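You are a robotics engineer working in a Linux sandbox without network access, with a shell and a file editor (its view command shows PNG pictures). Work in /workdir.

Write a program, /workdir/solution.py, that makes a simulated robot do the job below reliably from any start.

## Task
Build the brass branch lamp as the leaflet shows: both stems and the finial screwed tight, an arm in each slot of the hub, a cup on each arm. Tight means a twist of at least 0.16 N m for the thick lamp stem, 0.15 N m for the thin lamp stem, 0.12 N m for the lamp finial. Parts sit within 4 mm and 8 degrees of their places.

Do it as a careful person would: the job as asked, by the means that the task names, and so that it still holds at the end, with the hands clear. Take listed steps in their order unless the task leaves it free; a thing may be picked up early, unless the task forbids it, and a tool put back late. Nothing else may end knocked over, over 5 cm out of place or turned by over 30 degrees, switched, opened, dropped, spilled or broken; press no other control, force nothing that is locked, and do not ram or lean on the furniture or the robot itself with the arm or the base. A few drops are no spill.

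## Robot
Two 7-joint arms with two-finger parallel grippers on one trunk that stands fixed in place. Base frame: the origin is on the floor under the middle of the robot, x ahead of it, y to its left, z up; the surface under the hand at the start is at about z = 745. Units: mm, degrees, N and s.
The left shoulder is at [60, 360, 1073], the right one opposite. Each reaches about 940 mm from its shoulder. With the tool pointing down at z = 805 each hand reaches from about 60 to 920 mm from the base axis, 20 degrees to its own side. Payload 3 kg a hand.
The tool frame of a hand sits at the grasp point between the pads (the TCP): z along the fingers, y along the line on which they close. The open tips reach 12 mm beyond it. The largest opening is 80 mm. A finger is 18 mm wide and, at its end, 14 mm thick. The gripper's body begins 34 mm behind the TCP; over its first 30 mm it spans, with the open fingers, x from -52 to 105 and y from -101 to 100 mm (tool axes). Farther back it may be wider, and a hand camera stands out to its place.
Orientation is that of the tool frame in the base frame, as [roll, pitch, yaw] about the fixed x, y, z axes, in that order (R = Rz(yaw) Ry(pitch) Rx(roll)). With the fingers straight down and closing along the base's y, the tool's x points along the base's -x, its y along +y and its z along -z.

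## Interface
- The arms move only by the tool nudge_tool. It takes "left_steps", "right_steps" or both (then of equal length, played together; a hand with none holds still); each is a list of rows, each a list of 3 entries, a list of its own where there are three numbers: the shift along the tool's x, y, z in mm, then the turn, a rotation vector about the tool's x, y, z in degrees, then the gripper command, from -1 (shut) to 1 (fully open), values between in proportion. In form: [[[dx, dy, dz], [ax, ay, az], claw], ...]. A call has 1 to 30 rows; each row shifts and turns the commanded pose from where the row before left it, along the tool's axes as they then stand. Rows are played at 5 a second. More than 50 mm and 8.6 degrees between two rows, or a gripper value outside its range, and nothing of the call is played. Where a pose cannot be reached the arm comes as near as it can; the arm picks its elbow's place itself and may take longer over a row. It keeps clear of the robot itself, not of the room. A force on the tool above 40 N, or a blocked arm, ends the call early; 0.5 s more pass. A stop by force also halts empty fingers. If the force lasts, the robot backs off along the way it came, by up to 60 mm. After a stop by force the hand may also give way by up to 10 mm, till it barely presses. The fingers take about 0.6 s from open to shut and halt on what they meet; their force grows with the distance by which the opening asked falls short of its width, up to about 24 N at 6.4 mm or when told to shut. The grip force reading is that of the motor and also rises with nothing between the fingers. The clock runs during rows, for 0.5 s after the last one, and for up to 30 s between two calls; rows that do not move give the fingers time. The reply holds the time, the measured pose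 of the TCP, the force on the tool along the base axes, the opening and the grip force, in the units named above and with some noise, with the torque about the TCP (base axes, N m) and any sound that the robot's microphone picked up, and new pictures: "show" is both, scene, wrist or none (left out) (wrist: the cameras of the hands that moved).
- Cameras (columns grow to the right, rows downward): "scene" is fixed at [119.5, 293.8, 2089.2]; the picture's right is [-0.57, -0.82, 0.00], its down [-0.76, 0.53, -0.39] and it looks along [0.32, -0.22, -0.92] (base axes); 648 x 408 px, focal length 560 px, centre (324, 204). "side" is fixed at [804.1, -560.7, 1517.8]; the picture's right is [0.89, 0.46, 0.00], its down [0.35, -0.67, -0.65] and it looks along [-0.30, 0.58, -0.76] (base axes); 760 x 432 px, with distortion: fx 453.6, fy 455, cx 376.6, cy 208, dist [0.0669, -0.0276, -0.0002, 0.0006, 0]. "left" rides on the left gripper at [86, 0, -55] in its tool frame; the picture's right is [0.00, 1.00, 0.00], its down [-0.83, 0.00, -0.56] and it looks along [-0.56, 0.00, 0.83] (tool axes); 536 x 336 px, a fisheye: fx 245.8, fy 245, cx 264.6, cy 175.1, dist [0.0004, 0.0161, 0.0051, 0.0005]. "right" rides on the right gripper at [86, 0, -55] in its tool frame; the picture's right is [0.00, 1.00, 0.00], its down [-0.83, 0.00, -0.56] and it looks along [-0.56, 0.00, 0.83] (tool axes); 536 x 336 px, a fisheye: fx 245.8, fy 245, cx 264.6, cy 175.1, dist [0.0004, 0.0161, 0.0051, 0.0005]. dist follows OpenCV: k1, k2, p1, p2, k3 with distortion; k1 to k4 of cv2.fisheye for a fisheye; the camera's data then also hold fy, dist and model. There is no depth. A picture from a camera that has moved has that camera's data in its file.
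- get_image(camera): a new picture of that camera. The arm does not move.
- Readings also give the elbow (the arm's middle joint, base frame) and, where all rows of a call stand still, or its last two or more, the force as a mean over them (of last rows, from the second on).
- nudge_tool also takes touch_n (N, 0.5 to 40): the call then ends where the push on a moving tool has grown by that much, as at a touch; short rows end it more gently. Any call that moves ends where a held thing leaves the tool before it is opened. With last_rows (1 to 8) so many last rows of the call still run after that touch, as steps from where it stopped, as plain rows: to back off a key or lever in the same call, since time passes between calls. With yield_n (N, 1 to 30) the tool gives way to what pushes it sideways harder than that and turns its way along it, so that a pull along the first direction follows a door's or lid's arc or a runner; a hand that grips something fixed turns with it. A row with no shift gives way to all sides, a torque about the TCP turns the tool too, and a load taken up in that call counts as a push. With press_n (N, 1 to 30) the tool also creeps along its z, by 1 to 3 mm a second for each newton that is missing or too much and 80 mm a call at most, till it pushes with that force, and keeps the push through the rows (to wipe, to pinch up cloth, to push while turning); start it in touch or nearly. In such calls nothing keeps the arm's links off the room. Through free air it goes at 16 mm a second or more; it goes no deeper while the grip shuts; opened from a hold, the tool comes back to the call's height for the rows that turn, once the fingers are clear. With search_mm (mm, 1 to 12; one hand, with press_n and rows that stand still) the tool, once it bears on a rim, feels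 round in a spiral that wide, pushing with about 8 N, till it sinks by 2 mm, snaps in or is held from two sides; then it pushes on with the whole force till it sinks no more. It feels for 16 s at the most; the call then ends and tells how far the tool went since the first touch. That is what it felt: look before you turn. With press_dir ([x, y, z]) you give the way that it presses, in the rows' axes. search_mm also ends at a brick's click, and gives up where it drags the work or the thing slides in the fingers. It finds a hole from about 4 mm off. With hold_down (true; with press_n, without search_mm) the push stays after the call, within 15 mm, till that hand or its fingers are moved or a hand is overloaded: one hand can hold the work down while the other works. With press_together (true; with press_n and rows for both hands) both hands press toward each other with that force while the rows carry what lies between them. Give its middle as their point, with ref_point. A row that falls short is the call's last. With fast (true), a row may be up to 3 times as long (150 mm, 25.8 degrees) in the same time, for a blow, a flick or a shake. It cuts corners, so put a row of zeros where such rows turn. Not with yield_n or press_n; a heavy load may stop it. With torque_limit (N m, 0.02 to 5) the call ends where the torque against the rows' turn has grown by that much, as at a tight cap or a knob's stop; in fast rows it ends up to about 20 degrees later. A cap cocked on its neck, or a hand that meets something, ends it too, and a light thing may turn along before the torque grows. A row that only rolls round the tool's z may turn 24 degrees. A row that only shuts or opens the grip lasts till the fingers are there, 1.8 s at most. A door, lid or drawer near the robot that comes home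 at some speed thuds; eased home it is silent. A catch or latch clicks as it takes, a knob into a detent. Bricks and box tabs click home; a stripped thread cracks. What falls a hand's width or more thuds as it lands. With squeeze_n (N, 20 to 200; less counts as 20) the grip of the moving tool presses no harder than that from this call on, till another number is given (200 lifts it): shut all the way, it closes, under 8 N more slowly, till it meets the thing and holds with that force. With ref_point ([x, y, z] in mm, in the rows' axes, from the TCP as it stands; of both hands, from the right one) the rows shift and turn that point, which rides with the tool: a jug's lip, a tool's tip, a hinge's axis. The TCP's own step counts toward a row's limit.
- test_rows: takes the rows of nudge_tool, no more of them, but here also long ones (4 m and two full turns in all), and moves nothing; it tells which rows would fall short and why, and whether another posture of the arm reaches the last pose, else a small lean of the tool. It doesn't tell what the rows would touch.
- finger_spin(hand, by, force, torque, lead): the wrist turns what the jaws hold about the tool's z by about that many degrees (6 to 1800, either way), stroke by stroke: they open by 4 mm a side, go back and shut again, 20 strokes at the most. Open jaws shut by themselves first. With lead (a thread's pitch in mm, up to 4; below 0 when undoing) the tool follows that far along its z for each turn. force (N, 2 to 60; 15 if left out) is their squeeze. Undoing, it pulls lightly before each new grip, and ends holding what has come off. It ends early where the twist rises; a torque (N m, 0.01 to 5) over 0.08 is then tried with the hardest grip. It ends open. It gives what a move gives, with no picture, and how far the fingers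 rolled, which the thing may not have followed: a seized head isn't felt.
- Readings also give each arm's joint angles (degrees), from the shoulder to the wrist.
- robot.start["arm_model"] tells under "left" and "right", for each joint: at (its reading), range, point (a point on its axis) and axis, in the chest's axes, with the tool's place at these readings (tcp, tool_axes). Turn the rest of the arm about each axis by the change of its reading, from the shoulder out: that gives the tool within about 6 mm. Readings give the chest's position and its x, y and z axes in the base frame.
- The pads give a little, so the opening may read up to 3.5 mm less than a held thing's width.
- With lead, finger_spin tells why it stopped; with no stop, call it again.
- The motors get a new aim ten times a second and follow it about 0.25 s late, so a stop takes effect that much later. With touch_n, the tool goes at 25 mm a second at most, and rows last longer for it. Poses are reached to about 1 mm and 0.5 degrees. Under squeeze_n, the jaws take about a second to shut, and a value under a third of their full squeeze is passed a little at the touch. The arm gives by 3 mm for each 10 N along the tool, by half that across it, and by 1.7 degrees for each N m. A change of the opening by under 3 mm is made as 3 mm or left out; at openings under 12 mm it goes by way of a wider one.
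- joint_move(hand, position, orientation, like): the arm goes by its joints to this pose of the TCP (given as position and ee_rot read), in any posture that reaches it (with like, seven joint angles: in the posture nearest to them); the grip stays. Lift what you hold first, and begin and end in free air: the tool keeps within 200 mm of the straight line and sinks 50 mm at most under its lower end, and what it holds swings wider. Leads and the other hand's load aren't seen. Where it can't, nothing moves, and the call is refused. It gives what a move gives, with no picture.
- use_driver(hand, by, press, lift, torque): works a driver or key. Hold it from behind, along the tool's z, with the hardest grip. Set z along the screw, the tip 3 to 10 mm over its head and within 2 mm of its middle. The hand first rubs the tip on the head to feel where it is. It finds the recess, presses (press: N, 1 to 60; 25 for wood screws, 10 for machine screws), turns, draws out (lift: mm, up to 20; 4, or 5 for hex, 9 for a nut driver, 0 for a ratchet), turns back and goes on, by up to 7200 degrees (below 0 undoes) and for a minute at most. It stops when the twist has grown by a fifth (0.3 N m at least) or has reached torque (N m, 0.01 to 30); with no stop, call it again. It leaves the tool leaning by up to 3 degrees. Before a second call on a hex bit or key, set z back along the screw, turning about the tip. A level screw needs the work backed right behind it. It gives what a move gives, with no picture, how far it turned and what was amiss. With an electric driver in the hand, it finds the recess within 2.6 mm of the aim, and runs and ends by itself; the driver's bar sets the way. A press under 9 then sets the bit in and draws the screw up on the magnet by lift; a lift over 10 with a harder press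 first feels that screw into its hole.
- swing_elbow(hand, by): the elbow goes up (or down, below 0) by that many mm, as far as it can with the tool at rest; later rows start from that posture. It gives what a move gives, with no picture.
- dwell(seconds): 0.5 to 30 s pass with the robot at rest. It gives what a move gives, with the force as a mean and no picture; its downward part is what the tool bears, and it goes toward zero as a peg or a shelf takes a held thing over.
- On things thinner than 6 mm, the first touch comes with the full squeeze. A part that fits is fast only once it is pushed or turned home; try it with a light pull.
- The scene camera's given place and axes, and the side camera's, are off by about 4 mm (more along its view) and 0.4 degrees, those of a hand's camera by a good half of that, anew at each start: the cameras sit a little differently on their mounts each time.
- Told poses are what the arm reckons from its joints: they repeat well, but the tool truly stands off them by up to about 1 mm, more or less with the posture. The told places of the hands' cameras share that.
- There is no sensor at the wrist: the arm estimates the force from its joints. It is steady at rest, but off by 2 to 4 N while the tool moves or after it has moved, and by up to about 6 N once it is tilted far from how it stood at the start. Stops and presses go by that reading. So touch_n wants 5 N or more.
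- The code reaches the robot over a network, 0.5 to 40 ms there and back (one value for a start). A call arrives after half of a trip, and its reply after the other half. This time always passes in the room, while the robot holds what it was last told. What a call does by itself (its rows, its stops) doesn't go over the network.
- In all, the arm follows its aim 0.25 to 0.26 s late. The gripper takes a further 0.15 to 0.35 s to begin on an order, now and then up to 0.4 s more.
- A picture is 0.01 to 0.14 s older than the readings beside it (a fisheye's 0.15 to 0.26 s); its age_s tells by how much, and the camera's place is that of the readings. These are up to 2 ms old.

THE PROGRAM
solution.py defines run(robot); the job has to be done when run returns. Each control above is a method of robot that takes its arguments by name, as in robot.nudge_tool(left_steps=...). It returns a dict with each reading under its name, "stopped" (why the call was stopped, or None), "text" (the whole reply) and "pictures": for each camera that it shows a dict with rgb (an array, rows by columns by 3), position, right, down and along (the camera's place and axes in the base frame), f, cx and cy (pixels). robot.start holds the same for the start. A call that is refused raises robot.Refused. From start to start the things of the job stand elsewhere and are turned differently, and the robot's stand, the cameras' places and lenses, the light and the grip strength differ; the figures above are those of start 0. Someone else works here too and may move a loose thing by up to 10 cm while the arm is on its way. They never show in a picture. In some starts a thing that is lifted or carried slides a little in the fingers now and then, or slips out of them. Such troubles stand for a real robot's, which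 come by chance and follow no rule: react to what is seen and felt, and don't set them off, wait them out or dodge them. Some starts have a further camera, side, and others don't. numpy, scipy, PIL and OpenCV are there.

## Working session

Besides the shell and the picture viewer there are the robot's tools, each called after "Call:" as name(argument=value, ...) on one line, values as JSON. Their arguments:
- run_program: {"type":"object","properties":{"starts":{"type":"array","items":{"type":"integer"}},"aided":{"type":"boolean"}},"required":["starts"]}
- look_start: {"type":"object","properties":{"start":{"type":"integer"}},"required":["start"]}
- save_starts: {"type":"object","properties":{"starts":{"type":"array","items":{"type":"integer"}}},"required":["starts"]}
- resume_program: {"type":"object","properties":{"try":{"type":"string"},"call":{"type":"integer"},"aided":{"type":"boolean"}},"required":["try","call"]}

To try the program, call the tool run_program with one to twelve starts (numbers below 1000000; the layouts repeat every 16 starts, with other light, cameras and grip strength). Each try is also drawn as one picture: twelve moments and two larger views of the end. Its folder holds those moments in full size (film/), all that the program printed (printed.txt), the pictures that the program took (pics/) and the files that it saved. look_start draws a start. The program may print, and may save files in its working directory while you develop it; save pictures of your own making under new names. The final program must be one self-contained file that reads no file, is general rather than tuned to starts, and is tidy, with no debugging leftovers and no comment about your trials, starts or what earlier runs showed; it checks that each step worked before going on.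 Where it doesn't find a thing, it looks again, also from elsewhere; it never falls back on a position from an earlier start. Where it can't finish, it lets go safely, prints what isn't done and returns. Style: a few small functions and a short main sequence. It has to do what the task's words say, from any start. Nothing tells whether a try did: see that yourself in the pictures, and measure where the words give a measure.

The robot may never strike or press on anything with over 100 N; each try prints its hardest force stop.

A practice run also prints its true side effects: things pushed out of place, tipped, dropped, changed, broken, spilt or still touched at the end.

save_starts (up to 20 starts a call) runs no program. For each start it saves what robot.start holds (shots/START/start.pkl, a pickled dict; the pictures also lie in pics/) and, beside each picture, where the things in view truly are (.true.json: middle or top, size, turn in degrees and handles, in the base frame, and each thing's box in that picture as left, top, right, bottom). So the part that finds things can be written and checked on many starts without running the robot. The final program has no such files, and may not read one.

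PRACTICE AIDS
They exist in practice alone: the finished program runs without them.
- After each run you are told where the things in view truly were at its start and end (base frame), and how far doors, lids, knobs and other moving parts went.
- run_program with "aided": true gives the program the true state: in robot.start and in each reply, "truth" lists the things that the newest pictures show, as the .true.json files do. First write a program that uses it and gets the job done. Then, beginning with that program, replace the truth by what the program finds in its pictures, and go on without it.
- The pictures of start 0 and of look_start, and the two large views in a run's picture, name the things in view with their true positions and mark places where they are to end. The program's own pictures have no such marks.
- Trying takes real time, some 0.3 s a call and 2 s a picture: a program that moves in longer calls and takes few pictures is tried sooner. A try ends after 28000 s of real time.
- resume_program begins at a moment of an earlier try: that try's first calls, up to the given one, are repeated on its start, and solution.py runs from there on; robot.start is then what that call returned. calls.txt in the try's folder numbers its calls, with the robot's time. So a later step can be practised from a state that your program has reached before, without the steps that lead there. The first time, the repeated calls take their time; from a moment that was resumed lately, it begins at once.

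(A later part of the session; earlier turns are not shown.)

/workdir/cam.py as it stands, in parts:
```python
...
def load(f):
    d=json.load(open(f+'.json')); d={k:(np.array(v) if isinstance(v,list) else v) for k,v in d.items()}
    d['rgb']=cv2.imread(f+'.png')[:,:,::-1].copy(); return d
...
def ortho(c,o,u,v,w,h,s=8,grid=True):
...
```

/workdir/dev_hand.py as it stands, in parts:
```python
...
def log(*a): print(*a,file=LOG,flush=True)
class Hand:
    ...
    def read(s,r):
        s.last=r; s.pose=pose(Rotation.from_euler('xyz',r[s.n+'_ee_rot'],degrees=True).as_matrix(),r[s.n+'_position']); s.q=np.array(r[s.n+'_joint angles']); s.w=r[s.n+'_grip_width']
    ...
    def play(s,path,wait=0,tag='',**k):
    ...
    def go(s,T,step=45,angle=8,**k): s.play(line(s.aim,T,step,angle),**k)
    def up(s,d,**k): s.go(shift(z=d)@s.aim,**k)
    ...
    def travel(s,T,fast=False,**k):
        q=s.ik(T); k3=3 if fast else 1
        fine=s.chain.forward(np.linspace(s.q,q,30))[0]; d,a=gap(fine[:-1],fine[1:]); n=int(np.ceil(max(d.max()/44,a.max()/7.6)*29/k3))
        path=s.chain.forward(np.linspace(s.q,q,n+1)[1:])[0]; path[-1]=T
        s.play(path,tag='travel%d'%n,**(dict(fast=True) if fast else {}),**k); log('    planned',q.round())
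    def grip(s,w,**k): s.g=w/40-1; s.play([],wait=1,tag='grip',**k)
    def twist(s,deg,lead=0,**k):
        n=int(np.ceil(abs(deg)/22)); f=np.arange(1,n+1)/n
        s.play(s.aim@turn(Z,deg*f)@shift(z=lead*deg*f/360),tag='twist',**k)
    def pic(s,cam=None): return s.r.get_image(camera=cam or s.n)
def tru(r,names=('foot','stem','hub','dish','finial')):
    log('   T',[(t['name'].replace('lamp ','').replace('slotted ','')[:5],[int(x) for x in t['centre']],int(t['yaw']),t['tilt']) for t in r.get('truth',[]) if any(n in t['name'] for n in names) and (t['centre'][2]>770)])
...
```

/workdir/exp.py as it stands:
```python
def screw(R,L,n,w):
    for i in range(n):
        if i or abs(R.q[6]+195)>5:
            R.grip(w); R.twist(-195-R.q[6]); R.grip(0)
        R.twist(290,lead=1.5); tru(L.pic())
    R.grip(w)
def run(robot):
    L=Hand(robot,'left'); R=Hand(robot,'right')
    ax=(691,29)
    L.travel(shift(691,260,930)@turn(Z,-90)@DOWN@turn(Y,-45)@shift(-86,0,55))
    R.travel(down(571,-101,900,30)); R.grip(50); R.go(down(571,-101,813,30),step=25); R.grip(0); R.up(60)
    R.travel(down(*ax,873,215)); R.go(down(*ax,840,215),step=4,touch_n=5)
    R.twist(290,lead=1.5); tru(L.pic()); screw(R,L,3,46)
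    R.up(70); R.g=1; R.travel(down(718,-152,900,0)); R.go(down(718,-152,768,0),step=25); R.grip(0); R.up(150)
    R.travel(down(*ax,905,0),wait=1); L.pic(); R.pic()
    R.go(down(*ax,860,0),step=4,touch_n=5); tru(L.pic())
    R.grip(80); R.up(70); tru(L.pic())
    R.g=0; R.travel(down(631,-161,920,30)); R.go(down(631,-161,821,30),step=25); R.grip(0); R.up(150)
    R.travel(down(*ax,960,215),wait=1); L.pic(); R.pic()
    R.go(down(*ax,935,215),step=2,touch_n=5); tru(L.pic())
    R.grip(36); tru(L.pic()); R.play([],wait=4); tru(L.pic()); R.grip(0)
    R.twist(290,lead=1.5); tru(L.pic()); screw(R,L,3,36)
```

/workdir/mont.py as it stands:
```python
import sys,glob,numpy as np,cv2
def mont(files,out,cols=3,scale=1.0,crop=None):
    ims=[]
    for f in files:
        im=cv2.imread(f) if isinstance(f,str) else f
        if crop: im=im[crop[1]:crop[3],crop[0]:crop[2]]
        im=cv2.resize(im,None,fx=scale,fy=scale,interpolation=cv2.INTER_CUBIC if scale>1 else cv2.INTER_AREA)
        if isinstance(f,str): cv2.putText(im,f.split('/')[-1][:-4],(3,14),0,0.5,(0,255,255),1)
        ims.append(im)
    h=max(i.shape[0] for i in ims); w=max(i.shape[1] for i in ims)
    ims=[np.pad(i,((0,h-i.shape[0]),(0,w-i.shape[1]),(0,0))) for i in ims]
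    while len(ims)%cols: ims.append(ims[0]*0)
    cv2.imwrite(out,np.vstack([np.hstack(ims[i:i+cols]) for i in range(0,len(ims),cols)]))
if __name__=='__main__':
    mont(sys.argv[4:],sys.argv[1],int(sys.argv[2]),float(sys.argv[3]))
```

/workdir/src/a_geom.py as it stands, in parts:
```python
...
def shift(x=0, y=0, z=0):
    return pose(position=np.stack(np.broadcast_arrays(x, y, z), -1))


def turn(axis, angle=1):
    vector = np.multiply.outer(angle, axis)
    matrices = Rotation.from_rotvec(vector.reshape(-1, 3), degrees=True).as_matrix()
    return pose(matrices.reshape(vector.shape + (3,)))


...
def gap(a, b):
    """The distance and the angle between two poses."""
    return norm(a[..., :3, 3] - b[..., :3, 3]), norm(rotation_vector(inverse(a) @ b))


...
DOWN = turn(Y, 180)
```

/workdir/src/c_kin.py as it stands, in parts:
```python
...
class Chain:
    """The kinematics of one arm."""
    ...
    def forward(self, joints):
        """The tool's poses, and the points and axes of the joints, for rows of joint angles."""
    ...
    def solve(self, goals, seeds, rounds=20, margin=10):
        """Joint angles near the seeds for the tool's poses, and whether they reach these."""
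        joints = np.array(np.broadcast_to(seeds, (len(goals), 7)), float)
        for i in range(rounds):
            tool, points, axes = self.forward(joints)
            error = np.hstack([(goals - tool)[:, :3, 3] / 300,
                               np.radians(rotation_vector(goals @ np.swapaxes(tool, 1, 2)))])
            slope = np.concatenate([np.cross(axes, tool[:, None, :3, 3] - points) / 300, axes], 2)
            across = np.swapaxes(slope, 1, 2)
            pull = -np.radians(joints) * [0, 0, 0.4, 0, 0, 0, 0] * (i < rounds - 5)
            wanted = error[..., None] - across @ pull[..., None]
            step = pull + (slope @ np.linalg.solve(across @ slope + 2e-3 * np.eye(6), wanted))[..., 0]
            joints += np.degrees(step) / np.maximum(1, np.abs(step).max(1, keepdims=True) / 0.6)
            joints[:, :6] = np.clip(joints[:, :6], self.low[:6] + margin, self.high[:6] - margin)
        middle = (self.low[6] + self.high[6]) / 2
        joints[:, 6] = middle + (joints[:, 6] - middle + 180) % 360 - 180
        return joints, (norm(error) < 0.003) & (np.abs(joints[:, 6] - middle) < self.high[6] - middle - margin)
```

Call:
run_program(starts=[11], aided=true)

```text
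start 11: the program crashed; ended at 0 s after 1 calls; force stops 0; side effects: none; picture: runs/012_start11/film.png
truly, at the start (base frame, mm): slotted lamp hub middle [718.0, -152.0, 764.0], turned -67.0 degrees; lamp arm middle [513.0, 274.0, 756.0], turned 84.0 degrees; lamp arm middle [540.0, 214.0, 767.0], turned -133.0 degrees; lamp arm middle [518.0, 143.0, 756.0], turned -4.0 degrees; lamp arm middle [716.0, 227.0, 776.0], turned -90.0 degrees; lamp arm middle [771.0, 227.0, 776.0], turned -90.0 degrees; wick cup middle [523.0, -169.0, 766.0], turned 80.0 degrees; wick cup middle [654.0, -304.0, 766.0], turned -161.0 degrees; wick cup middle [762.0, -234.0, 766.0], turned -127.0 degrees; wick cup middle [567.0, -323.0, 766.0], turned 65.0 degrees; wick cup middle [752.0, -315.0, 766.0], turned 125.0 degrees; top dish middle [596.0, 366.0, 765.0], turned -111.0 degrees; thick lamp stem middle [571.0, -101.0, 798.0], turned -90.0 degrees; thin lamp stem middle [631.0, -161.0, 800.0], turned -90.0 degrees; lamp finial middle [612.0, -92.0, 765.0], turned 39.0 degrees; lamp foot middle [691.0, 29.0, 773.0], turned -90.0 degrees
truly, at the end (base frame, mm): slotted lamp hub middle [718.0, -152.0, 764.0], turned -67.0 degrees; lamp arm middle [513.0, 274.0, 756.0], turned 84.0 degrees; lamp arm middle [540.0, 214.0, 767.0], turned -133.0 degrees; lamp arm middle [518.0, 143.0, 756.0], turned -4.0 degrees; lamp arm middle [716.0, 227.0, 776.0], turned -90.0 degrees; lamp arm middle [771.0, 227.0, 776.0], turned -90.0 degrees; wick cup middle [523.0, -169.0, 766.0], turned 80.0 degrees; wick cup middle [654.0, -304.0, 766.0], turned -161.0 degrees; wick cup middle [762.0, -234.0, 766.0], turned -127.0 degrees; wick cup middle [567.0, -323.0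, 766.0], turned 65.0 degrees; wick cup middle [752.0, -315.0, 766.0], turned 125.0 degrees; top dish middle [596.0, 366.0, 765.0], turned -111.0 degrees; thick lamp stem middle [571.0, -101.0, 798.0], turned -90.0 degrees; thin lamp stem middle [631.0, -161.0, 800.0], turned -90.0 degrees; lamp finial middle [612.0, -92.0, 765.0], turned 39.0 degrees; lamp foot middle [691.0, 29.0, 773.0], turned -90.0 degrees
Traceback (most recent call last):
  File "solution.py", line 168, in run
    L.travel(shift(691,260,930)@turn(Z,-90)@DOWN@turn(Y,-45)@shift(-86,0,55))
    ~~~~~~~~^^^^^^^^^^^^^^^^^^^^^^^^^^^^^^^^^^^^^^^^^^^^^^^^^^^^^^^^^^^^^^^^^
  File "solution.py", line 150, in travel
    s.play(path,tag='travel%d'%n,**(dict(fast=True) if fast else {}),**k); log('    planned',q.round())
    ~~~~~~^^^^^^^^^^^^^^^^^^^^^^^^^^^^^^^^^^^^^^^^^^^^^^^^^^^^^^^^^^^^^^^
  File "solution.py", line 133, in play
    s.read(s.r.nudge_tool(**{s.n+'_steps':rows[i:i+30]},**k))
           ~~~~~~~~~~~~~~^^^^^^^^^^^^^^^^^^^^^^^^^^^^^^^^^^^
Refused: row 16 steps farther than a row can; nothing moved
```

```bash
cd /workdir && cat runs/012_start11/log.txt; cat > t2.py <<'EOF'
exec(open('src/a_geom.py').read()+open('src/c_kin.py').read())
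import pickle
np.set_printoptions(precision=1,suppress=True,linewidth=160)
s=pickle.load(open('shots/11/start.pkl','rb'))
R=Chain(s,'right'); L=Chain(s,'left')
for el in (-20,-30,-45):
  T=shift(691,260,930)@turn(Z,-90)@DOWN@turn(Y,el)@shift(-86,0,55); print(T[:3,3], L.solve(T[None],L.at),L.solve(T[None],L.at,60))
EOF
python3 t2.py
```

```text
[691.  160.4 907.7] (array([[  4.3,  34.7,   1.8, 100.1,  61.7,  64.6, -96.3]]), array([ True])) (array([[  5.8,  34.7,   0. , 100. ,  62.6,  65.3, -96.6]]), array([ True]))
[691.  158.  925.4] (array([[  3.8,  34.1,   1.7,  99.1,  62.1,  68.2, -99.3]]), array([ True])) (array([[  5.2,  34.1,   0. ,  99. ,  62.9,  68.8, -99.6]]), array([ True]))
[691.  160.3 951.9] (array([[   2.6,   33.2,    1.5,   97.8,   63.2,   73.5, -104.3]]), array([ True])) (array([[   3.8,   33.2,    0. ,   97.7,   63.9,   74. , -104.6]]), array([ True]))
```

```bash
cd /workdir && cat >> t2.py <<'EOF'
q=L.solve(T[None],L.at)[0][0]
fine=L.forward(np.linspace(L.at,q,30))[0]; d,a=gap(fine[:-1],fine[1:]); n=int(np.ceil(max(d.max()/44,a.max()/7.6)*29)); print(n,d,a)
print(L.forward(q[None])[0][0],T, gap(L.forward(q[None])[0][0],T))
EOF
python3 t2.py | tail -14
```

```text
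[691.  160.4 907.7] (array([[  4.3,  34.7,   1.8, 100.1,  61.7,  64.6, -96.3]]), array([ True])) (array([[  5.8,  34.7,   0. , 100. ,  62.6,  65.3, -96.6]]), array([ True]))
[691.  158.  925.4] (array([[  3.8,  34.1,   1.7,  99.1,  62.1,  68.2, -99.3]]), array([ True])) (array([[  5.2,  34.1,   0. ,  99. ,  62.9,  68.8, -99.6]]), array([ True]))
[691.  160.3 951.9] (array([[   2.6,   33.2,    1.5,   97.8,   63.2,   73.5, -104.3]]), array([ True])) (array([[   3.8,   33.2,    0. ,   97.7,   63.9,   74. , -104.6]]), array([ True]))
16 [4.9 4.7 4.5 4.3 4.1 3.9 3.7 3.6 3.4 3.3 3.2 3.2 3.1 3.1 3.2 3.3 3.4 3.5 3.7 3.9 4.1 4.4 4.6 4.9 5.1 5.4 5.7 6.  6.3] [3.2 3.2 3.2 3.2 3.3 3.3 3.3 3.3 3.4 3.4 3.4 3.5 3.5 3.5 3.5 3.6 3.6 3.7 3.7 3.7 3.8 3.8 3.8 3.9 3.9 4.  4.  4.1 4.1]
[[ -0.3   0.9  -0.1 691. ]
 [  0.5   0.1  -0.9 160.3]
 [ -0.8  -0.3  -0.5 951.9]
 [  0.    0.    0.    1. ]] [[ -0.    1.    0.  691. ]
 [  0.7   0.   -0.7 160.3]
 [ -0.7   0.   -0.7 951.9]
 [  0.    0.    0.    1. ]] (np.float64(3.0860117362251126e-07), np.float64(24.765445399454023))
```

```bash
cd /workdir && sed -i 's/rotation_vector(goals @ np.swapaxes(tool, 1, 2))/rotation_vector(goals @ inverse(tool))/' src/c_kin.py && cat > t2.py <<'EOF'
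exec(open('src/a_geom.py').read()+open('src/c_kin.py').read())
import pickle
np.set_printoptions(precision=0,suppress=True,linewidth=160)
s=pickle.load(open('shots/11/start.pkl','rb'))
R=Chain(s,'right'); L=Chain(s,'left')
T=shift(691,260,930)@turn(Z,-90)@DOWN@turn(Y,-45)@shift(-86,0,55); print(L.solve(T[None],L.at))
th=np.arange(0,360,10)
for foot in ([691,129],[691,-21],[591,129],[591,-21]):
 for r,t in ((59,35),(72,25),(82,15),(89,0)):
  for nm,c in (('R',R),('L',L)):
    G=shift(*foot,875)@turn(Z,th)@shift(r)@turn(Y,t)@turn(Z,180)@DOWN
    q,ok=c.solve(G,c.at); print(foot,r,t,nm,''.join('#' if o else '.' for o in ok),end='  ' if nm=='R' else '\n')
EOF
python3 t2.py;  cat src/a_geom.py src/c_kin.py dev_hand.py exp.py > solution.py
```

```text
(array([[   7.,   27.,    2.,  105.,   56.,   56., -117.]]), array([ True]))
[691, 129] 59 35 R ..............#################.....  [691, 129] 59 35 L ...##################...............
[691, 129] 72 25 R ..............#################.....  [691, 129] 72 25 L ..######################............
[691, 129] 82 15 R .............##################.....  [691, 129] 82 15 L #########################.......#...
[691, 129] 89 0 R .............###################....  [691, 129] 89 0 L ###########################.....####
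[691, -21] 59 35 R ...............##################...  [691, -21] 59 35 L .....#################..............
[691, -21] 72 25 R ..............###################...  [691, -21] 72 25 L ....####################............
[691, -21] 82 15 R ............######################..  [691, -21] 82 15 L ....#####################...........
[691, -21] 89 0 R #####......#########################  [691, -21] 89 0 L .#########################..........
[591, 129] 59 35 R .................#################..  [591, 129] 59 35 L ##################.............#####
[591, 129] 72 25 R ...............###################..  [591, 129] 72 25 L ######################.........#####
[591, 129] 82 15 R ..............#####################.  [591, 129] 82 15 L ########################........####
[591, 129] 89 0 R ###...#......#######################  [591, 129] 89 0 L ##########################......####
[591, -21] 59 35 R #.................##################  [591, -21] 59 35 L .##################.................
[591, -21] 72 25 R ######.........#####################  [591, -21] 72 25 L ######################.............#
[591, -21] 82 15 R ######........######################  [591, -21] 82 15 L #######################........#####
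[591, -21] 89 0 R ######......########################  [591, -21] 89 0 L #########################......#####
```

Call:
run_program(starts=[11], aided=true)

```text
start 11: the program ran to its end; ended at 114 s after 71 calls; force stops 1, the hardest at 40 N; side effects: none; picture: runs/013_start11/film.png
truly, at the start (base frame, mm): slotted lamp hub middle [718.0, -152.0, 764.0], turned -67.0 degrees; lamp arm middle [513.0, 274.0, 756.0], turned 84.0 degrees; lamp arm middle [540.0, 214.0, 767.0], turned -133.0 degrees; lamp arm middle [518.0, 143.0, 756.0], turned -4.0 degrees; lamp arm middle [716.0, 227.0, 776.0], turned -90.0 degrees; lamp arm middle [771.0, 227.0, 776.0], turned -90.0 degrees; wick cup middle [523.0, -169.0, 766.0], turned 80.0 degrees; wick cup middle [654.0, -304.0, 766.0], turned -161.0 degrees; wick cup middle [762.0, -234.0, 766.0], turned -127.0 degrees; wick cup middle [567.0, -323.0, 766.0], turned 65.0 degrees; wick cup middle [752.0, -315.0, 766.0], turned 125.0 degrees; top dish middle [596.0, 366.0, 765.0], turned -111.0 degrees; thick lamp stem middle [571.0, -101.0, 798.0], turned -90.0 degrees; thin lamp stem middle [631.0, -161.0, 800.0], turned -90.0 degrees; lamp finial middle [612.0, -92.0, 765.0], turned 39.0 degrees; lamp foot middle [691.0, 29.0, 773.0], turned -90.0 degrees
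truly, at the end (base frame, mm): slotted lamp hub middle [718.0, -152.0, 764.0], turned -67.0 degrees; lamp arm middle [513.0, 274.0, 756.0], turned 84.0 degrees; lamp arm middle [540.0, 215.0, 767.0], turned -133.0 degrees; lamp arm middle [517.0, 143.0, 756.0], turned -4.0 degrees; lamp arm middle [716.0, 227.0, 776.0], turned -90.0 degrees; lamp arm middle [771.0, 227.0, 776.0], turned -90.0 degrees; wick cup middle [523.0, -169.0, 766.0], turned 80.0 degrees; wick cup middle [654.0, -304.0, 766.0], turned -161.0 degrees; wick cup middle [762.0, -234.0, 766.0], turned -127.0 degrees; wick cup middle [567.0, -323.0, 766.0], turned 65.0 degrees; wick cup middle [752.0, -315.0, 766.0], turned 125.0 degrees; top dish middle [596.0, 366.0, 765.0], turned -111.0 degrees; thick lamp stem middle [691.0, 29.0, 830.0], turned 33.0 degrees; thin lamp stem middle [691.0, 29.0, 915.0], turned 15.0 degrees; lamp finial middle [612.0, -92.0, 765.0], turned 39.0 degrees; lamp foot middle [691.0, 29.0, 773.0], turned -153.0 degrees
```

```bash
cd /workdir; cut -c1-215 runs/013_start11/log.txt | grep -v "^grip"
```

```text
travel15 l t 3.5 [691.  160.3 952.1] [179.6, 45.0, 89.8] F [4.3, 2.1, 0.7] [-0.09, 0.25, -0.35] w 80.0 0.2 q [ -15.   29.   27.  106.   44.   49. -112.]  
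    planned [   7.   27.    2.  105.   56.   56. -117.]
travel8 r t 5.7 [ 570.6 -100.7  899.5] [180.0, -0.1, -150.0] F [-1.1, 0.4, 1.4] [-0.32, -0.09, 0.06] w 80.0 0.0 q [ 14.  18.  14. 122.  -7.  40.   2.]  
    planned [ 26.  18.   1. 122.  -0.  40.  -3.]
 r t 8.1 [ 571.1 -101.3  813.1] [180.0, -0.1, -150.0] F [-1.2, 1.5, 0.9] [-0.5, -0.21, 0.17] w 50.0 0.1 q [ 15.  29.  11. 122. -10.  30.   4.]  
 r t 10.6 [ 570.9 -101.2  872.1] [179.9, -0.2, -150.0] F [-1.5, 2.1, -5.8] [-0.25, -0.16, 0.0] w 33.4 36.9 q [ 14.  22.  13. 122.  -8.  37.   2.]  
travel26 r t 16.3 [691.   28.1 871.6] [-180.0, 0.0, 34.7] F [0.0, 1.3, -3.8] [-0.41, -0.05, -0.03] w 33.4 37.1 q [   4.   56.   40.   75.  -37.   62. -166.]  
    planned [  34.   47.   -3.   76.    2.   56. -185.]
 r t 18.4 [690.8  28.8 849.4] [-179.9, 0.0, 35.2] F [-0.3, 0.7, -1.5] [-0.23, -0.01, 0.11] w 33.4 36.8 q [   5.   58.   39.   75.  -37.   60. -166.]  stopped in row 8 (right hand): the force on the tool changed by a
twist r t 21.8 [690.6  29.  848. ] [-179.9, -0.2, 105.4] F [-4.4, 2.7, -2.0] [-0.39, -0.45, 0.1] w 33.4 37.3 q [ 39.  50. -10.  76.  10.  54. 101.]  
   T [('thick', [691, 29, 834], 166, 0), ('thin ', [631, -161, 800], -90, 0), ('foot', [691, 29, 773], -90, 0)]
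twist r t 26.2 [691.2  28.3 847.7] [-179.8, -0.2, 42.1] F [-1.7, 1.4, 0.3] [-0.35, -0.3, 0.06] w 46.4 0.0 q [   5.   58.   39.   75.  -38.   60. -173.]  
twist r t 31.2 [690.7  28.7 846.6] [-179.8, 0.1, 111.6] F [-1.3, 1.0, 1.4] [-0.37, -0.25, 0.15] w 33.5 37.2 q [38. 50. -9. 76.  8. 54. 96.]  
   T [('thick', [691, 28, 832], -125, 0), ('thin ', [631, -161, 800], -90, 0), ('foot', [691, 28, 773], -90, 0)]
twist r t 35.5 [690.7  28.6 846.7] [-179.8, -0.2, 42.9] F [-1.7, 1.2, -0.3] [-0.39, -0.17, 0.09] w 46.5 0.2 q [   5.   58.   39.   75.  -38.   60. -174.]  
twist r t 40.2 [690.8  28.5 845.1] [-179.8, 0.0, 112.7] F [-2.3, 0.8, 0.4] [-0.16, -0.24, 0.04] w 33.4 37.2 q [38. 50. -8. 76.  8. 54. 95.]  
   T [('thick', [691, 28, 831], -55, 0), ('thin ', [631, -161, 800], -90, 0), ('foot', [691, 28, 773], -90, 0)]
twist r t 44.5 [691.1  28.  845.8] [-179.9, -0.1, 42.8] F [-0.7, 0.8, -0.2] [-0.16, -0.14, -0.04] w 46.4 0.1 q [   4.   58.   40.   75.  -38.   60. -173.]  
twist r t 49.6 [690.6  28.3 843. ] [-179.9, -0.2, 112.9] F [-3.8, -0.4, 0.1] [-0.25, -0.2, 0.31] w 33.4 36.7 q [ 39.  50. -10.  76.  10.  54.  94.]  
   T [('thick', [691, 28, 830], 33, 0), ('thin ', [631, -161, 800], -90, 0), ('foot', [691, 28, 773], -153, 0)]
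 r t 51.5 [691.   28.6 914.3] [-179.9, -0.2, 112.4] F [-0.8, 1.7, -1.0] [-0.36, -0.04, -0.22] w 46.4 0.0 q [ 39.  45. -10.  76.   9.  60.  95.]  
travel10 r t 54.0 [ 717.7 -152.2  899.5] [179.9, -0.1, 179.9] F [-0.9, 3.3, -0.6] [-0.68, -0.12, 0.07] w 80.0 0.1 q [18. 36. -1. 93.  1. 51. 17.]  
    planned [18. 35.  0. 93. -0. 51. 18.]
 r t 55.8 [ 717.8 -151.8  793.5] [-179.9, -0.6, 179.6] F [-1.3, 2.1, 1.9] [-0.21, 0.01, 0.21] w 80.0 0.0 q [18. 46. -0. 92.  1. 43. 17.]  stopped in row 6 (right hand): the force on the tool passed its limit at 40 N
 r t 58.8 [ 717.  -151.8  943.2] [-180.0, -0.4, 179.7] F [-0.4, 1.4, -0.6] [-0.3, 0.05, -0.1] w 0.0 28.5 q [18. 32. -0. 92.  0. 56. 18.]  
travel5 r t 60.6 [690.6  29.4 904.8] [-179.9, 0.3, -179.9] F [-1.2, 1.1, -0.5] [-0.2, -0.21, 0.08] w 0.0 29.0 q [30. 45.  2. 76. -2. 59. 32.]  
    planned [32. 45.  0. 76. -0. 59. 32.]
 r t 62.5 [691.1  28.8 888.2] [-180.0, 0.3, -179.9] F [-1.1, 1.8, 1.0] [-0.39, -0.05, 0.06] w 0.0 29.1 q [30. 46.  2. 77. -2. 57. 32.]  stopped in row 7 (right hand): the force on the tool changed by as much as was 
   T [('thick', [691, 28, 830], 33, 0), ('thin ', [631, -161, 800], -90, 0), ('foot', [691, 28, 773], -153, 0)]
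 r t 64.9 [690.8  28.4 958.1] [-180.0, 0.3, -179.9] F [-1.2, 1.8, 0.1] [-0.27, -0.5, 0.13] w 79.6 0.0 q [30. 41.  2. 74. -2. 64. 32.]  
   T [('thick', [691, 28, 830], 33, 0), ('thin ', [631, -161, 800], -90, 0), ('foot', [691, 28, 773], -153, 0)]
travel6 r t 66.7 [ 629.8 -160.7  920. ] [179.9, 0.2, -150.2] F [-0.1, 1.5, 0.3] [-0.45, -0.01, 0.08] w 39.6 0.0 q [ 14.  20.   5. 115.  -2.  45.  -9.]  
    planned [ 19.  20.   0. 115.  -0.  45. -11.]
 r t 68.0 [ 630.6 -161.   820.2] [179.9, 0.0, -150.4] F [-0.9, 1.0, 1.4] [-0.26, -0.21, 0.09] w 39.6 0.0 q [ 15.  31.   4. 115.  -4.  34.  -8.]  
 r t 70.5 [ 630.  -161.6  969.7] [179.9, -0.1, -150.0] F [-0.3, 1.7, -2.1] [-0.28, -0.11, -0.02] w 21.3 36.4 q [ 14.  16.   6. 113.  -2.  51. -10.]  
travel25 r t 76.2 [691.2  29.1 959.4] [-179.8, 0.0, 34.7] F [-0.8, -0.1, -2.2] [-0.32, -0.32, 0.14] w 21.3 36.7 q [   9.   46.   34.   73.  -26.   68. -171.]  
    planned [  33.   41.   -2.   74.    1.   65. -184.]
 r t 79.2 [691.   28.6 939.3] [-179.8, 0.0, 34.7] F [0.0, 1.3, -2.0] [-0.32, -0.13, 0.03] w 21.3 36.9 q [   9.   48.   33.   74.  -26.   66. -171.]  stopped in row 12 (right hand): the force on the tool changed by a
   T [('thick', [691, 28, 830], 33, 0), ('thin ', [691, 28, 920], 95, 0), ('foot', [691, 28, 773], -153, 0)]
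   T [('thick', [691, 28, 830], 33, 0), ('thin ', [691, 28, 920], 95, 0), ('foot', [691, 28, 773], -153, 0)]
 r t 81.5 [691.   28.6 939.3] [-179.8, 0.0, 34.7] F [0.1, 1.3, 0.5] [-0.33, -0.1, -0.03] w 36.3 0.1 q [   9.   48.   33.   74.  -26.   66. -171.]  
   T [('thick', [691, 28, 830], 33, 0), ('thin ', [691, 28, 920], 95, 0), ('foot', [691, 28, 773], -153, 0)]
twist r t 86.1 [690.4  29.2 938.1] [-179.9, 0.0, 104.8] F [-1.0, 0.7, -0.2] [-0.34, -0.18, 0.1] w 21.3 37.0 q [ 42.  43. -14.  75.  11.  63. 102.]  
   T [('thick', [691, 28, 830], 33, 0), ('thin ', [691, 28, 919], 165, 0), ('foot', [691, 28, 773], -153, 0)]
twist r t 90.5 [691.3  29.1 937.8] [179.9, -0.1, 41.9] F [-0.6, 1.1, -0.7] [-0.33, -0.17, 0.19] w 36.3 0.0 q [   7.   49.   36.   74.  -29.   66. -177.]  
twist r t 95.0 [690.3  29.1 936.5] [179.8, -0.1, 111.8] F [-3.3, 2.8, 0.0] [-0.57, -0.42, -0.09] w 21.2 36.9 q [ 41.  43. -13.  75.  10.  62.  95.]  
   T [('thick', [691, 28, 830], 33, 0), ('thin ', [691, 28, 918], -125, 0), ('foot', [691, 28, 773], -153, 0)]
twist r t 100.0 [690.6  28.9 936. ] [180.0, 0.0, 41.3] F [-0.6, 0.3, 0.6] [-0.36, -0.1, 0.2] w 36.2 0.1 q [   8.   49.   36.   74.  -28.   66. -176.]  
twist r t 104.5 [690.5  29.  935.4] [-179.9, -0.1, 111.5] F [-0.6, 2.1, -0.6] [-0.51, -0.16, 0.08] w 21.3 36.9 q [ 41.  44. -14.  75.  11.  63.  95.]  
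   T [('thick', [691, 28, 830], 33, 0), ('thin ', [691, 28, 916], -55, 0), ('foot', [691, 28, 773], -153, 0)]
twist r t 108.9 [691.1  29.  935.2] [179.8, -0.1, 41.6] F [-0.1, 1.1, 0.6] [-0.28, 0.03, -0.15] w 36.3 0.0 q [   8.   49.   36.   74.  -29.   66. -176.]  
twist r t 113.4 [690.3  29.3 933.9] [179.9, 0.0, 111.2] F [-1.9, 1.5, -0.4] [-0.22, -0.34, -0.02] w 21.3 36.8 q [ 40.  43. -12.  75.   9.  62.  96.]  
   T [('thick', [691, 28, 830], 33, 0), ('thin ', [691, 28, 915], 15, 0), ('foot', [691, 29, 773], -153, 0)]
```

```bash
cd /workdir
cat > t2.py <<'EOF'
exec(open('src/a_geom.py').read()+open('src/c_kin.py').read())
import pickle
np.set_printoptions(precision=0,suppress=True,linewidth=160)
s=pickle.load(open('shots/11/start.pkl','rb'))
R=Chain(s,'right'); L=Chain(s,'left')
def down(x,y,z,yaw=0): return shift(x,y,z)@turn(Z,yaw)@DOWN
def track(c,q0,T):
    q=c.solve(T[None],q0)[0][0]; path=c.forward(np.linspace(q0,q,12)[1:])[0]; q=np.array(q0,float)
    for P in path: q=c.solve(P[None],q,rounds=2,margin=0)[0][0]
    return q
print(track(L,L.at,shift(691,260,930)@turn(Z,-90)@DOWN@turn(Y,-45)@shift(-86,0,55)),'real [ -15.   29.   27.  106.   44.   49. -112.]')
print(track(R,R.at,down(571,-101,900,30)),'[ 14.  18.  14. 122.  -7.  40.   2.]')
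print(track(R,np.array([ 14.,22.,13.,122.,-8.,37.,2.]),down(691,29,873,215)),'[   4.   56.   40.   75.  -37.   62. -166.]')
print(track(R,np.array([39.,45.,-10.,76.,9.,60.,95.]),down(718,-152,900,0)),'[18. 36. -1. 93.  1. 51. 17.]')
from cam import *
from mont import mont
c=load('runs/013_start11/pics/'+sorted(__import__('os').listdir('runs/013_start11/pics'))[-1][:-4]) 
ims=[ortho(load('runs/010_start11/pics/005_right'),[612,-92,765],[1,0,0],[0,1,0],40,40,s=6),ortho(load('runs/010_start11/pics/003_left'),[740,227,776],[1,0,0],[0,1,0],60,60,s=4)]
mont(ims,'v/a.png',2)
EOF
python3 t2.py
```

```text
[ -14.   29.   26.  106.   44.   50. -112.] real [ -15.   29.   27.  106.   44.   49. -112.]
[ 13.  18.  14. 122.  -7.  40.   1.] [ 14.  18.  14. 122.  -7.  40.   2.]
[   4.   56.   41.   75.  -38.   63. -166.] [   4.   56.   40.   75.  -37.   62. -166.]
[18. 35. -1. 93.  1. 51. 17.] [18. 36. -1. 93.  1. 51. 17.]
```

View /workdir/v/a.png

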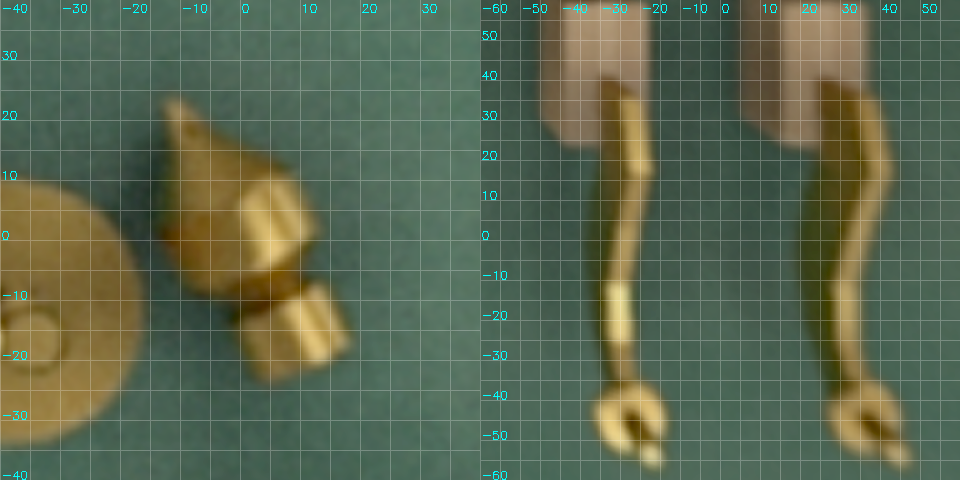

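```bash
cd /workdir && cat > exp.py <<'EOF'
def stroke(R,L,w,deg=290,fast=False):
    R.grip(w); R.twist(-190-R.q[6]); R.grip(0); R.twist(deg,lead=1.5); tru(L.pic())
def run(robot):
    L=Hand(robot,'left'); R=Hand(robot,'right')
    ax=(691,28.6)
    L.travel(shift(691,260,930)@turn(Z,-90)@DOWN@turn(Y,-45)@shift(-86,0,55))
    R.travel(down(571,-101,900,30)); R.grip(50); R.go(down(571,-101,813,30),step=25); R.grip(0); R.up(60)
    R.travel(down(*ax,873,215),fast=True); R.go(down(*ax,840,215),step=4,touch_n=5)
    R.twist(290,lead=1.5)
    for i in range(3):
        R.grip(42)
        f=np.arange(1,6)/5
        R.play(R.aim@turn(Z,-290*np.arange(1,13)/12),fast=True,tag='fastback') if i==0 else R.twist(-290)
        R.grip(0); R.twist(290,lead=1.5); tru(L.pic())
    R.grip(50); R.up(70); R.g=1; R.travel(down(718,-152,900,180),fast=True); R.go(down(718,-152,768,180),step=25); R.grip(0); R.up(150)
    R.travel(down(*ax,905,180),wait=1); L.pic(); R.pic()
    R.go(down(*ax,860,180),step=4,touch_n=5); tru(L.pic())
    R.grip(80); R.up(70); tru(L.pic()); R.pic()
    R.g=0; R.travel(down(631,-161,920,180)); R.go(down(631,-161,821,180),step=25); R.grip(0); R.up(150)
    R.travel(down(*ax,960,215),wait=1); L.pic(); R.pic()
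    R.go(down(*ax,935,215),step=2,touch_n=5); tru(L.pic())
    R.twist(290,lead=1.5); tru(L.pic())
    for i in range(3): stroke(R,L,32)
    stroke(R,L,32)
    R.grip(40); R.up(60); R.travel(down(560,-250,1020,0),fast=True)
    G=lambda a,r=4: shift(*ax,863)@turn(Z,a)@shift(r)@DOWN@turn(Y,70)
    L.up(60); L.travel(shift(z=60)@G(130,90)); L.go(G(130,90)); L.go(G(130),step=20,touch_n=8); L.grip(0); tru(L.pic('side' if 'side' in robot.start['pictures'] else 'scene'))
    for a in (125,120,110,100,110,120,130):
        L.go(G(a),wait=2,angle=3); tru(L.pic('scene'))
    L.grip(80); L.go(G(130,90))
EOF
cat src/a_geom.py src/c_kin.py dev_hand.py exp.py > solution.py; cat > t2.py <<'EOF'
exec(open('src/a_geom.py').read()+open('src/c_kin.py').read())
import pickle
np.set_printoptions(precision=0,suppress=True,linewidth=160)
s=pickle.load(open('shots/11/start.pkl','rb'))
R=Chain(s,'right'); L=Chain(s,'left'); ax=(691,29)
G=lambda a,r=4: shift(*ax,863)@turn(Z,a)@shift(r)@DOWN@turn(Y,70)
for a in (90,100,130,150): print(a,L.solve(G(a)[None],L.at),L.solve(G(a,90)[None],L.at))
EOF
python3 t2.py
```

```text
90 (array([[14., 45.,  1., 95., 87., 65., 43.]]), array([ True])) (array([[ 6., 43.,  1., 99., 82., 70., 41.]]), array([ True]))
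100 (array([[ 16.,  42.,   1., 101.,  98.,  57.,  39.]]), array([ True])) (array([[  8.,  38.,   1., 108.,  94.,  63.,  36.]]), array([ True]))
130 (array([[ 22.,  37.,   2., 108., 140.,  39.,  22.]]), array([ True])) (array([[ 17.,  28.,   2., 125., 139.,  47.,  18.]]), array([ True]))
150 (array([[ 27.,  36.,   0., 109., 154.,  35.,   3.]]), array([False])) (array([[ 24.,  26.,   3., 128., 154.,  44.,   1.]]), array([False]))
```

```bash
cd /workdir && sed -i 's/G(130/G(100/g; s/for a in (125,120,110,100,110,120,130)/for a in (97,94,90,80,70,80,90,100)/' exp.py && cat src/a_geom.py src/c_kin.py dev_hand.py exp.py > solution.py
```

```text
(no output)
```

Call:
run_program(starts=[11], aided=true)

```text
start 11: the program ran to its end; ended at 147 s after 97 calls; force stops 0; side effects: none; picture: runs/014_start11/film.png
truly, at the start (base frame, mm): slotted lamp hub middle [718.0, -152.0, 764.0], turned -67.0 degrees; lamp arm middle [513.0, 274.0, 756.0], turned 84.0 degrees; lamp arm middle [540.0, 214.0, 767.0], turned -133.0 degrees; lamp arm middle [518.0, 143.0, 756.0], turned -4.0 degrees; lamp arm middle [716.0, 227.0, 776.0], turned -90.0 degrees; lamp arm middle [771.0, 227.0, 776.0], turned -90.0 degrees; wick cup middle [523.0, -169.0, 766.0], turned 80.0 degrees; wick cup middle [654.0, -304.0, 766.0], turned -161.0 degrees; wick cup middle [762.0, -234.0, 766.0], turned -127.0 degrees; wick cup middle [567.0, -323.0, 766.0], turned 65.0 degrees; wick cup middle [752.0, -315.0, 766.0], turned 125.0 degrees; top dish middle [596.0, 366.0, 765.0], turned -111.0 degrees; thick lamp stem middle [571.0, -101.0, 798.0], turned -90.0 degrees; thin lamp stem middle [631.0, -161.0, 800.0], turned -90.0 degrees; lamp finial middle [612.0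, -92.0, 765.0], turned 39.0 degrees; lamp foot middle [691.0, 29.0, 773.0], turned -90.0 degrees
truly, at the end (base frame, mm): slotted lamp hub middle [691.0, 28.0, 856.0], turned -67.0 degrees; lamp arm middle [513.0, 274.0, 756.0], turned 84.0 degrees; lamp arm middle [540.0, 214.0, 767.0], turned -133.0 degrees; lamp arm middle [517.0, 143.0, 756.0], turned -4.0 degrees; lamp arm middle [716.0, 227.0, 776.0], turned -90.0 degrees; lamp arm middle [771.0, 227.0, 776.0], turned -90.0 degrees; wick cup middle [523.0, -169.0, 766.0], turned 80.0 degrees; wick cup middle [654.0, -304.0, 766.0], turned -161.0 degrees; wick cup middle [762.0, -234.0, 766.0], turned -127.0 degrees; wick cup middle [567.0, -323.0, 766.0], turned 65.0 degrees; wick cup middle [752.0, -315.0, 766.0], turned 125.0 degrees; top dish middle [596.0, 366.0, 765.0], turned -111.0 degrees; thick lamp stem middle [691.0, 28.0, 830.0], turned 37.0 degrees; thin lamp stem middle [691.0, 28.0, 914.0], turned -65.0 degrees; lamp finial middle [612.0, -92.0, 765.0], turned 39.0 degrees; lamp foot middle [691.0, 28.0, 773.0], turned -147.0 degrees
```

```bash
cd /workdir; cut -c1-225 runs/014_start11/log.txt | grep -v "^grip\|planned" | sed 's/q \[[^]]*\]//' | tail -n +8
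```

```text
fastback r t 23.8 [690.9  28.2 848.2] [179.9, 0.0, 35.4] F [0.2, 1.2, 1.5] [-0.48, -0.15, -0.04] w 42.4 0.0   
twist r t 28.7 [691.3  28.4 846.9] [180.0, 0.2, 105.2] F [-2.7, 1.6, 1.9] [-0.24, -0.21, 0.12] w 33.5 36.7   
   T [('thick', [691, 29, 832], -126, 0), ('thin ', [631, -161, 800], -90, 0), ('foot', [691, 29, 773], -90, 0)]
twist r t 33.2 [690.6  28.4 846.5] [179.8, -0.2, 35.6] F [-1.0, 2.0, -0.2] [-0.26, -0.17, 0.06] w 42.5 0.1   
twist r t 37.4 [691.5  27.7 845.2] [179.9, 0.0, 105.1] F [1.1, -0.6, 0.4] [-0.23, -0.29, 0.16] w 33.5 36.8   
   T [('thick', [691, 28, 831], -56, 0), ('thin ', [631, -161, 800], -90, 0), ('foot', [691, 28, 773], -90, 0)]
twist r t 42.2 [690.9  28.5 845.1] [-179.9, -0.1, 35.7] F [-1.4, 1.5, 0.1] [-0.32, -0.28, 0.1] w 41.5 0.0   
twist SHORT 2 1 r t 47.9 [691.   27.9 842.3] [180.0, 0.0, 105.4] F [-1.2, -2.4, 0.0] [-0.43, -0.11, 0.04] w 33.4 37.2   
   T [('thick', [691, 28, 830], 37, 0), ('thin ', [631, -161, 800], -90, 0), ('foot', [691, 28, 773], -147, 0)]
 r t 50.8 [690.   28.3 913.5] [-180.0, 0.1, 105.3] F [-0.3, 1.4, 0.4] [-0.21, -0.11, -0.1] w 50.4 0.2   
travel12 r t 53.7 [ 718.7 -152.3  898.8] [180.0, -0.2, 0.8] F [-1.0, 1.7, 1.0] [-0.57, -0.21, 0.0] w 80.0 0.2   
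 r t 55.4 [ 719.3 -153.   767.3] [180.0, -0.1, 0.3] F [-0.9, 1.5, 0.2] [-0.24, -0.15, 0.21] w 80.0 0.0   
 SHORT 2 0 r t 58.6 [ 719.  -153.6  916.5] [180.0, 0.0, 0.2] F [-0.9, 1.2, -4.4] [-0.29, -0.05, 0.06] w 59.6 36.9   
travel6 r t 60.6 [690.5  28.2 904.7] [180.0, -0.2, 0.3] F [-1.5, 0.9, -4.4] [-0.24, -0.14, 0.17] w 59.6 37.4   
 r t 63.2 [691.6  27.9 873.6] [180.0, -0.1, 0.3] F [0.2, 0.5, -4.8] [-0.26, -0.29, 0.06] w 59.6 36.8   stopped in row 10 (right hand): the force on the tool changed by as much as w
   T [('hub', [690, 28, 871], -67, 0), ('thick', [691, 28, 830], 37, 0), ('thin ', [631, -161, 800], -90, 0), ('foot', [691, 28, 773], -147, 0)]
 r t 65.3 [691.   26.8 943.5] [-180.0, -0.1, 0.2] F [-0.5, 1.3, -0.1] [-0.32, -0.21, 0.12] w 79.6 0.1   
   T [('hub', [691, 28, 856], -67, 0), ('thick', [691, 28, 830], 37, 0), ('thin ', [631, -161, 800], -90, 0), ('foot', [691, 28, 773], -147, 0)]
travel6 r t 67.3 [ 630.6 -161.3  919.5] [-179.7, 0.0, 0.1] F [-0.1, 1.4, -0.4] [-0.25, -0.18, -0.13] w 39.6 0.1   
 r t 68.6 [ 630.7 -160.9  820.8] [-179.8, 0.1, 0.2] F [-2.1, 1.2, 0.8] [-0.23, -0.2, 0.21] w 39.6 0.1   
 r t 71.2 [ 630.6 -161.6  970.6] [-179.8, 0.2, 0.1] F [-1.1, 1.5, -2.1] [-0.43, -0.18, -0.01] w 21.3 37.1   
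travel7 r t 73.5 [690.4  28.1 959.7] [180.0, -0.1, 34.8] F [-0.3, 0.8, -4.1] [-0.31, -0.25, 0.13] w 21.3 37.2   
 r t 76.4 [690.8  28.  940.1] [180.0, -0.1, 34.8] F [-1.1, 1.4, -1.7] [-0.44, -0.3, 0.21] w 21.3 36.4   stopped in row 12 (right hand): the force on the tool changed by as much as 
   T [('hub', [691, 28, 856], -67, 0), ('thick', [691, 28, 830], 37, 0), ('thin ', [691, 28, 920], -55, 0), ('foot', [691, 28, 773], -147, 0)]
twist r t 79.8 [690.9  27.9 938.9] [179.9, 0.1, 105.9] F [-1.0, 1.1, -0.2] [-0.21, -0.11, 0.09] w 21.3 37.0   
   T [('hub', [691, 28, 856], -67, 0), ('thick', [691, 28, 830], 37, 0), ('thin ', [691, 28, 919], 16, 0), ('foot', [691, 28, 773], -147, 0)]
twist r t 84.3 [690.4  28.1 939. ] [179.9, 0.0, 38.1] F [-0.6, 1.7, -0.3] [-0.34, -0.27, -0.03] w 32.3 0.0   
twist r t 88.8 [690.8  27.7 937.8] [179.9, -0.1, 107.7] F [1.6, -0.9, -0.7] [-0.12, -0.26, -0.01] w 21.3 36.7   
   T [('hub', [691, 28, 856], -67, 0), ('thick', [691, 28, 830], 37, 0), ('thin ', [691, 28, 917], 85, 0), ('foot', [691, 28, 773], -147, 0)]
twist r t 93.1 [690.4  28.7 937.2] [179.9, 0.0, 38.2] F [-0.7, 0.3, 0.5] [-0.29, -0.2, 0.19] w 32.3 0.1   
twist r t 97.6 [690.8  27.9 936. ] [179.9, -0.2, 108.0] F [-1.6, 1.3, 0.5] [-0.28, -0.08, 0.04] w 21.3 37.0   
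   T [('hub', [691, 28, 856], -67, 0), ('thick', [691, 28, 830], 37, 0), ('thin ', [691, 28, 916], 155, 0), ('foot', [691, 28, 773], -147, 0)]
twist r t 101.8 [690.3  28.7 936.4] [179.9, 0.0, 38.3] F [-0.6, 0.6, -0.8] [-0.29, -0.26, 0.03] w 32.3 0.0   
twist r t 106.7 [690.8  27.8 935.1] [-180.0, -0.1, 107.7] F [-1.3, 1.6, 1.5] [-0.33, -0.28, -0.04] w 21.3 37.2   
   T [('hub', [691, 28, 856], -67, 0), ('thick', [691, 28, 830], 37, 0), ('thin ', [691, 28, 915], -135, 0), ('foot', [691, 28, 773], -147, 0)]
twist r t 111.2 [691.   28.4 934.4] [-179.8, -0.1, 38.2] F [-1.7, 0.8, 0.8] [-0.19, -0.36, 0.04] w 32.3 0.0   
twist r t 115.6 [691.   27.7 933.4] [179.9, 0.0, 107.6] F [-1.7, 1.6, 0.6] [-0.35, -0.21, 0.16] w 21.3 37.2   
   T [('hub', [691, 28, 856], -67, 0), ('thick', [691, 28, 830], 37, 0), ('thin ', [691, 28, 914], -65, 0), ('foot', [691, 28, 773], -147, 0)]
 r t 117.7 [690.8  28.  993.2] [179.9, 0.0, 107.6] F [-0.5, 0.3, 0.8] [-0.25, -0.13, 0.09] w 40.3 0.1   
travel4 SHORT 3 1 r t 119.2 [ 562.3 -251.3 1019.3] [179.9, -0.2, -179.2] F [0.1, 1.3, 0.3] [-0.48, 0.06, 0.02] w 40.3 0.1   
 l t 120.2 [ 690.9  160.3 1012. ] [-179.9, 44.9, 90.2] F [3.7, 0.6, -1.8] [-0.07, 0.28, -0.38] w 80.0 0.0   
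travel25 l t 125.7 [675.4 117.4 923.1] [179.9, -70.2, -79.7] F [4.2, 1.1, 0.3] [0.15, 0.03, -0.42] w 80.0 0.1   
 l t 126.6 [675.2 116.9 862.7] [-179.2, -70.3, -80.8] F [5.2, 2.4, 1.2] [0.25, 0.12, -0.65] w 80.0 0.1   
 l t 130.6 [690.3  32.4 862.5] [-179.6, -70.2, -80.3] F [3.1, 0.2, -0.9] [-0.01, 0.03, -0.42] w 80.0 0.1   
   T [('hub', [691, 28, 856], -67, 0), ('thick', [691, 28, 830], 37, 0), ('thin ', [691, 28, 914], -65, 0), ('foot', [691, 28, 773], -147, 0)]
 l t 133.6 [690.7  32.6 862.8] [179.9, -69.9, -82.6] F [1.3, 1.9, 1.0] [0.11, 0.02, -0.35] w 59.2 37.3   
   T [('hub', [691, 28, 856], -70, 0), ('thick', [691, 28, 830], 37, 0), ('thin ', [691, 28, 914], -65, 0), ('foot', [691, 28, 773], -147, 0)]
 l t 134.7 [690.8  32.7 862.8] [179.9, -69.9, -85.9] F [0.8, 1.1, 1.0] [0.11, 0.01, -0.29] w 59.2 37.6   
   T [('hub', [691, 28, 856], -73, 0), ('thick', [691, 28, 830], 37, 0), ('thin ', [691, 28, 914], -65, 0), ('foot', [691, 28, 773], -147, 0)]
 l t 136.1 [691.2  32.8 862.8] [179.9, -69.8, -89.7] F [3.3, 0.6, 1.8] [0.22, 0.07, -0.44] w 59.2 37.0   
   T [('hub', [691, 28, 856], -77, 0), ('thick', [691, 28, 830], 37, 0), ('thin ', [691, 28, 914], -65, 0), ('foot', [691, 28, 773], -147, 0)]
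 l t 137.8 [692.2  32.4 863. ] [-180.0, -69.7, -99.6] F [4.5, 3.1, 1.9] [0.1, 0.15, -0.42] w 59.2 36.5   
   T [('hub', [691, 28, 856], -87, 0), ('thick', [691, 28, 830], 37, 0), ('thin ', [691, 28, 914], -65, 0), ('foot', [691, 28, 773], -147, 0)]
 l t 139.6 [693.   32.2 862.9] [179.9, -69.7, -109.7] F [4.6, 1.6, 1.6] [0.07, 0.19, -0.43] w 59.2 37.3   
   T [('hub', [691, 28, 856], -97, 0), ('thick', [691, 28, 830], 37, 0), ('thin ', [691, 28, 914], -65, 0), ('foot', [691, 28, 773], -147, 0)]
 l t 141.3 [692.1  32.4 863. ] [-180.0, -70.0, -100.0] F [6.2, 1.2, 0.0] [0.04, 0.25, -0.6] w 59.3 36.6   
   T [('hub', [691, 28, 856], -87, 0), ('thick', [691, 28, 830], 37, 0), ('thin ', [691, 28, 914], -65, 0), ('foot', [691, 28, 773], -147, 0)]
 l t 143.0 [691.1  32.9 862.8] [180.0, -70.0, -89.8] F [4.2, -0.3, -0.6] [0.08, 0.13, -0.47] w 59.3 37.2   
   T [('hub', [691, 28, 856], -77, 0), ('thick', [691, 28, 830], 37, 0), ('thin ', [691, 28, 914], -65, 0), ('foot', [691, 28, 773], -147, 0)]
 l t 144.8 [690.1  32.6 863. ] [-179.9, -70.2, -79.9] F [4.6, 1.5, -1.1] [0.01, 0.0, -0.48] w 59.3 37.0   
   T [('hub', [691, 28, 856], -67, 0), ('thick', [691, 28, 830], 37, 0), ('thin ', [691, 28, 914], -65, 0), ('foot', [691, 28, 773], -147, 0)]
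 l t 146.9 [675.  117.  862.9] [-179.7, -70.2, -80.0] F [4.7, 0.1, 1.4] [0.21, 0.01, -0.49] w 80.0 0.1   
```

```bash
cd /workdir && grep -n "115\.\|116\." runs/014_start11/calls.txt; python3 - <<'EOF'
import pickle
s=pickle.load(open('shots/11/start.pkl','rb'))
open('model11.py','w').write('MODEL=%r\n'%pickle.dumps({k:s[k] for k in('arm_model','chest axes','chest position')}))
EOF
cat > exp.py <<'EOF'
def run(robot):
    L=Hand(robot,'left'); R=Hand(robot,'right')
    ax=(691,28.2)
    R.grip(32); R.twist(-200); R.grip(0)
    for i in range(10):
        R.twist(15,wait=2); tru(L.pic())
    R.grip(40); R.up(60); R.travel(down(560,-250,1020,0),fast=True)
    G=lambda a,r=4: shift(*ax,863)@turn(Z,a)@shift(r)@DOWN@turn(Y,70)
    L.up(60); L.travel(shift(z=60)@G(100,90),fast=True); L.go(G(100,90)); L.go(G(100),step=20); L.grip(0)
    for a in (97,94,90,80,70,80,90):
        L.go(G(a),wait=2,angle=3); tru(L.pic('scene'))
    L.grip(80); L.go(G(100,90))
EOF
cat src/a_geom.py src/c_kin.py model11.py dev_hand.py exp.py > solution.py
```

```text
69:69 115.6 s nudge_tool
70:70 115.6 s get_image
71:71 116.7 s nudge_tool
```

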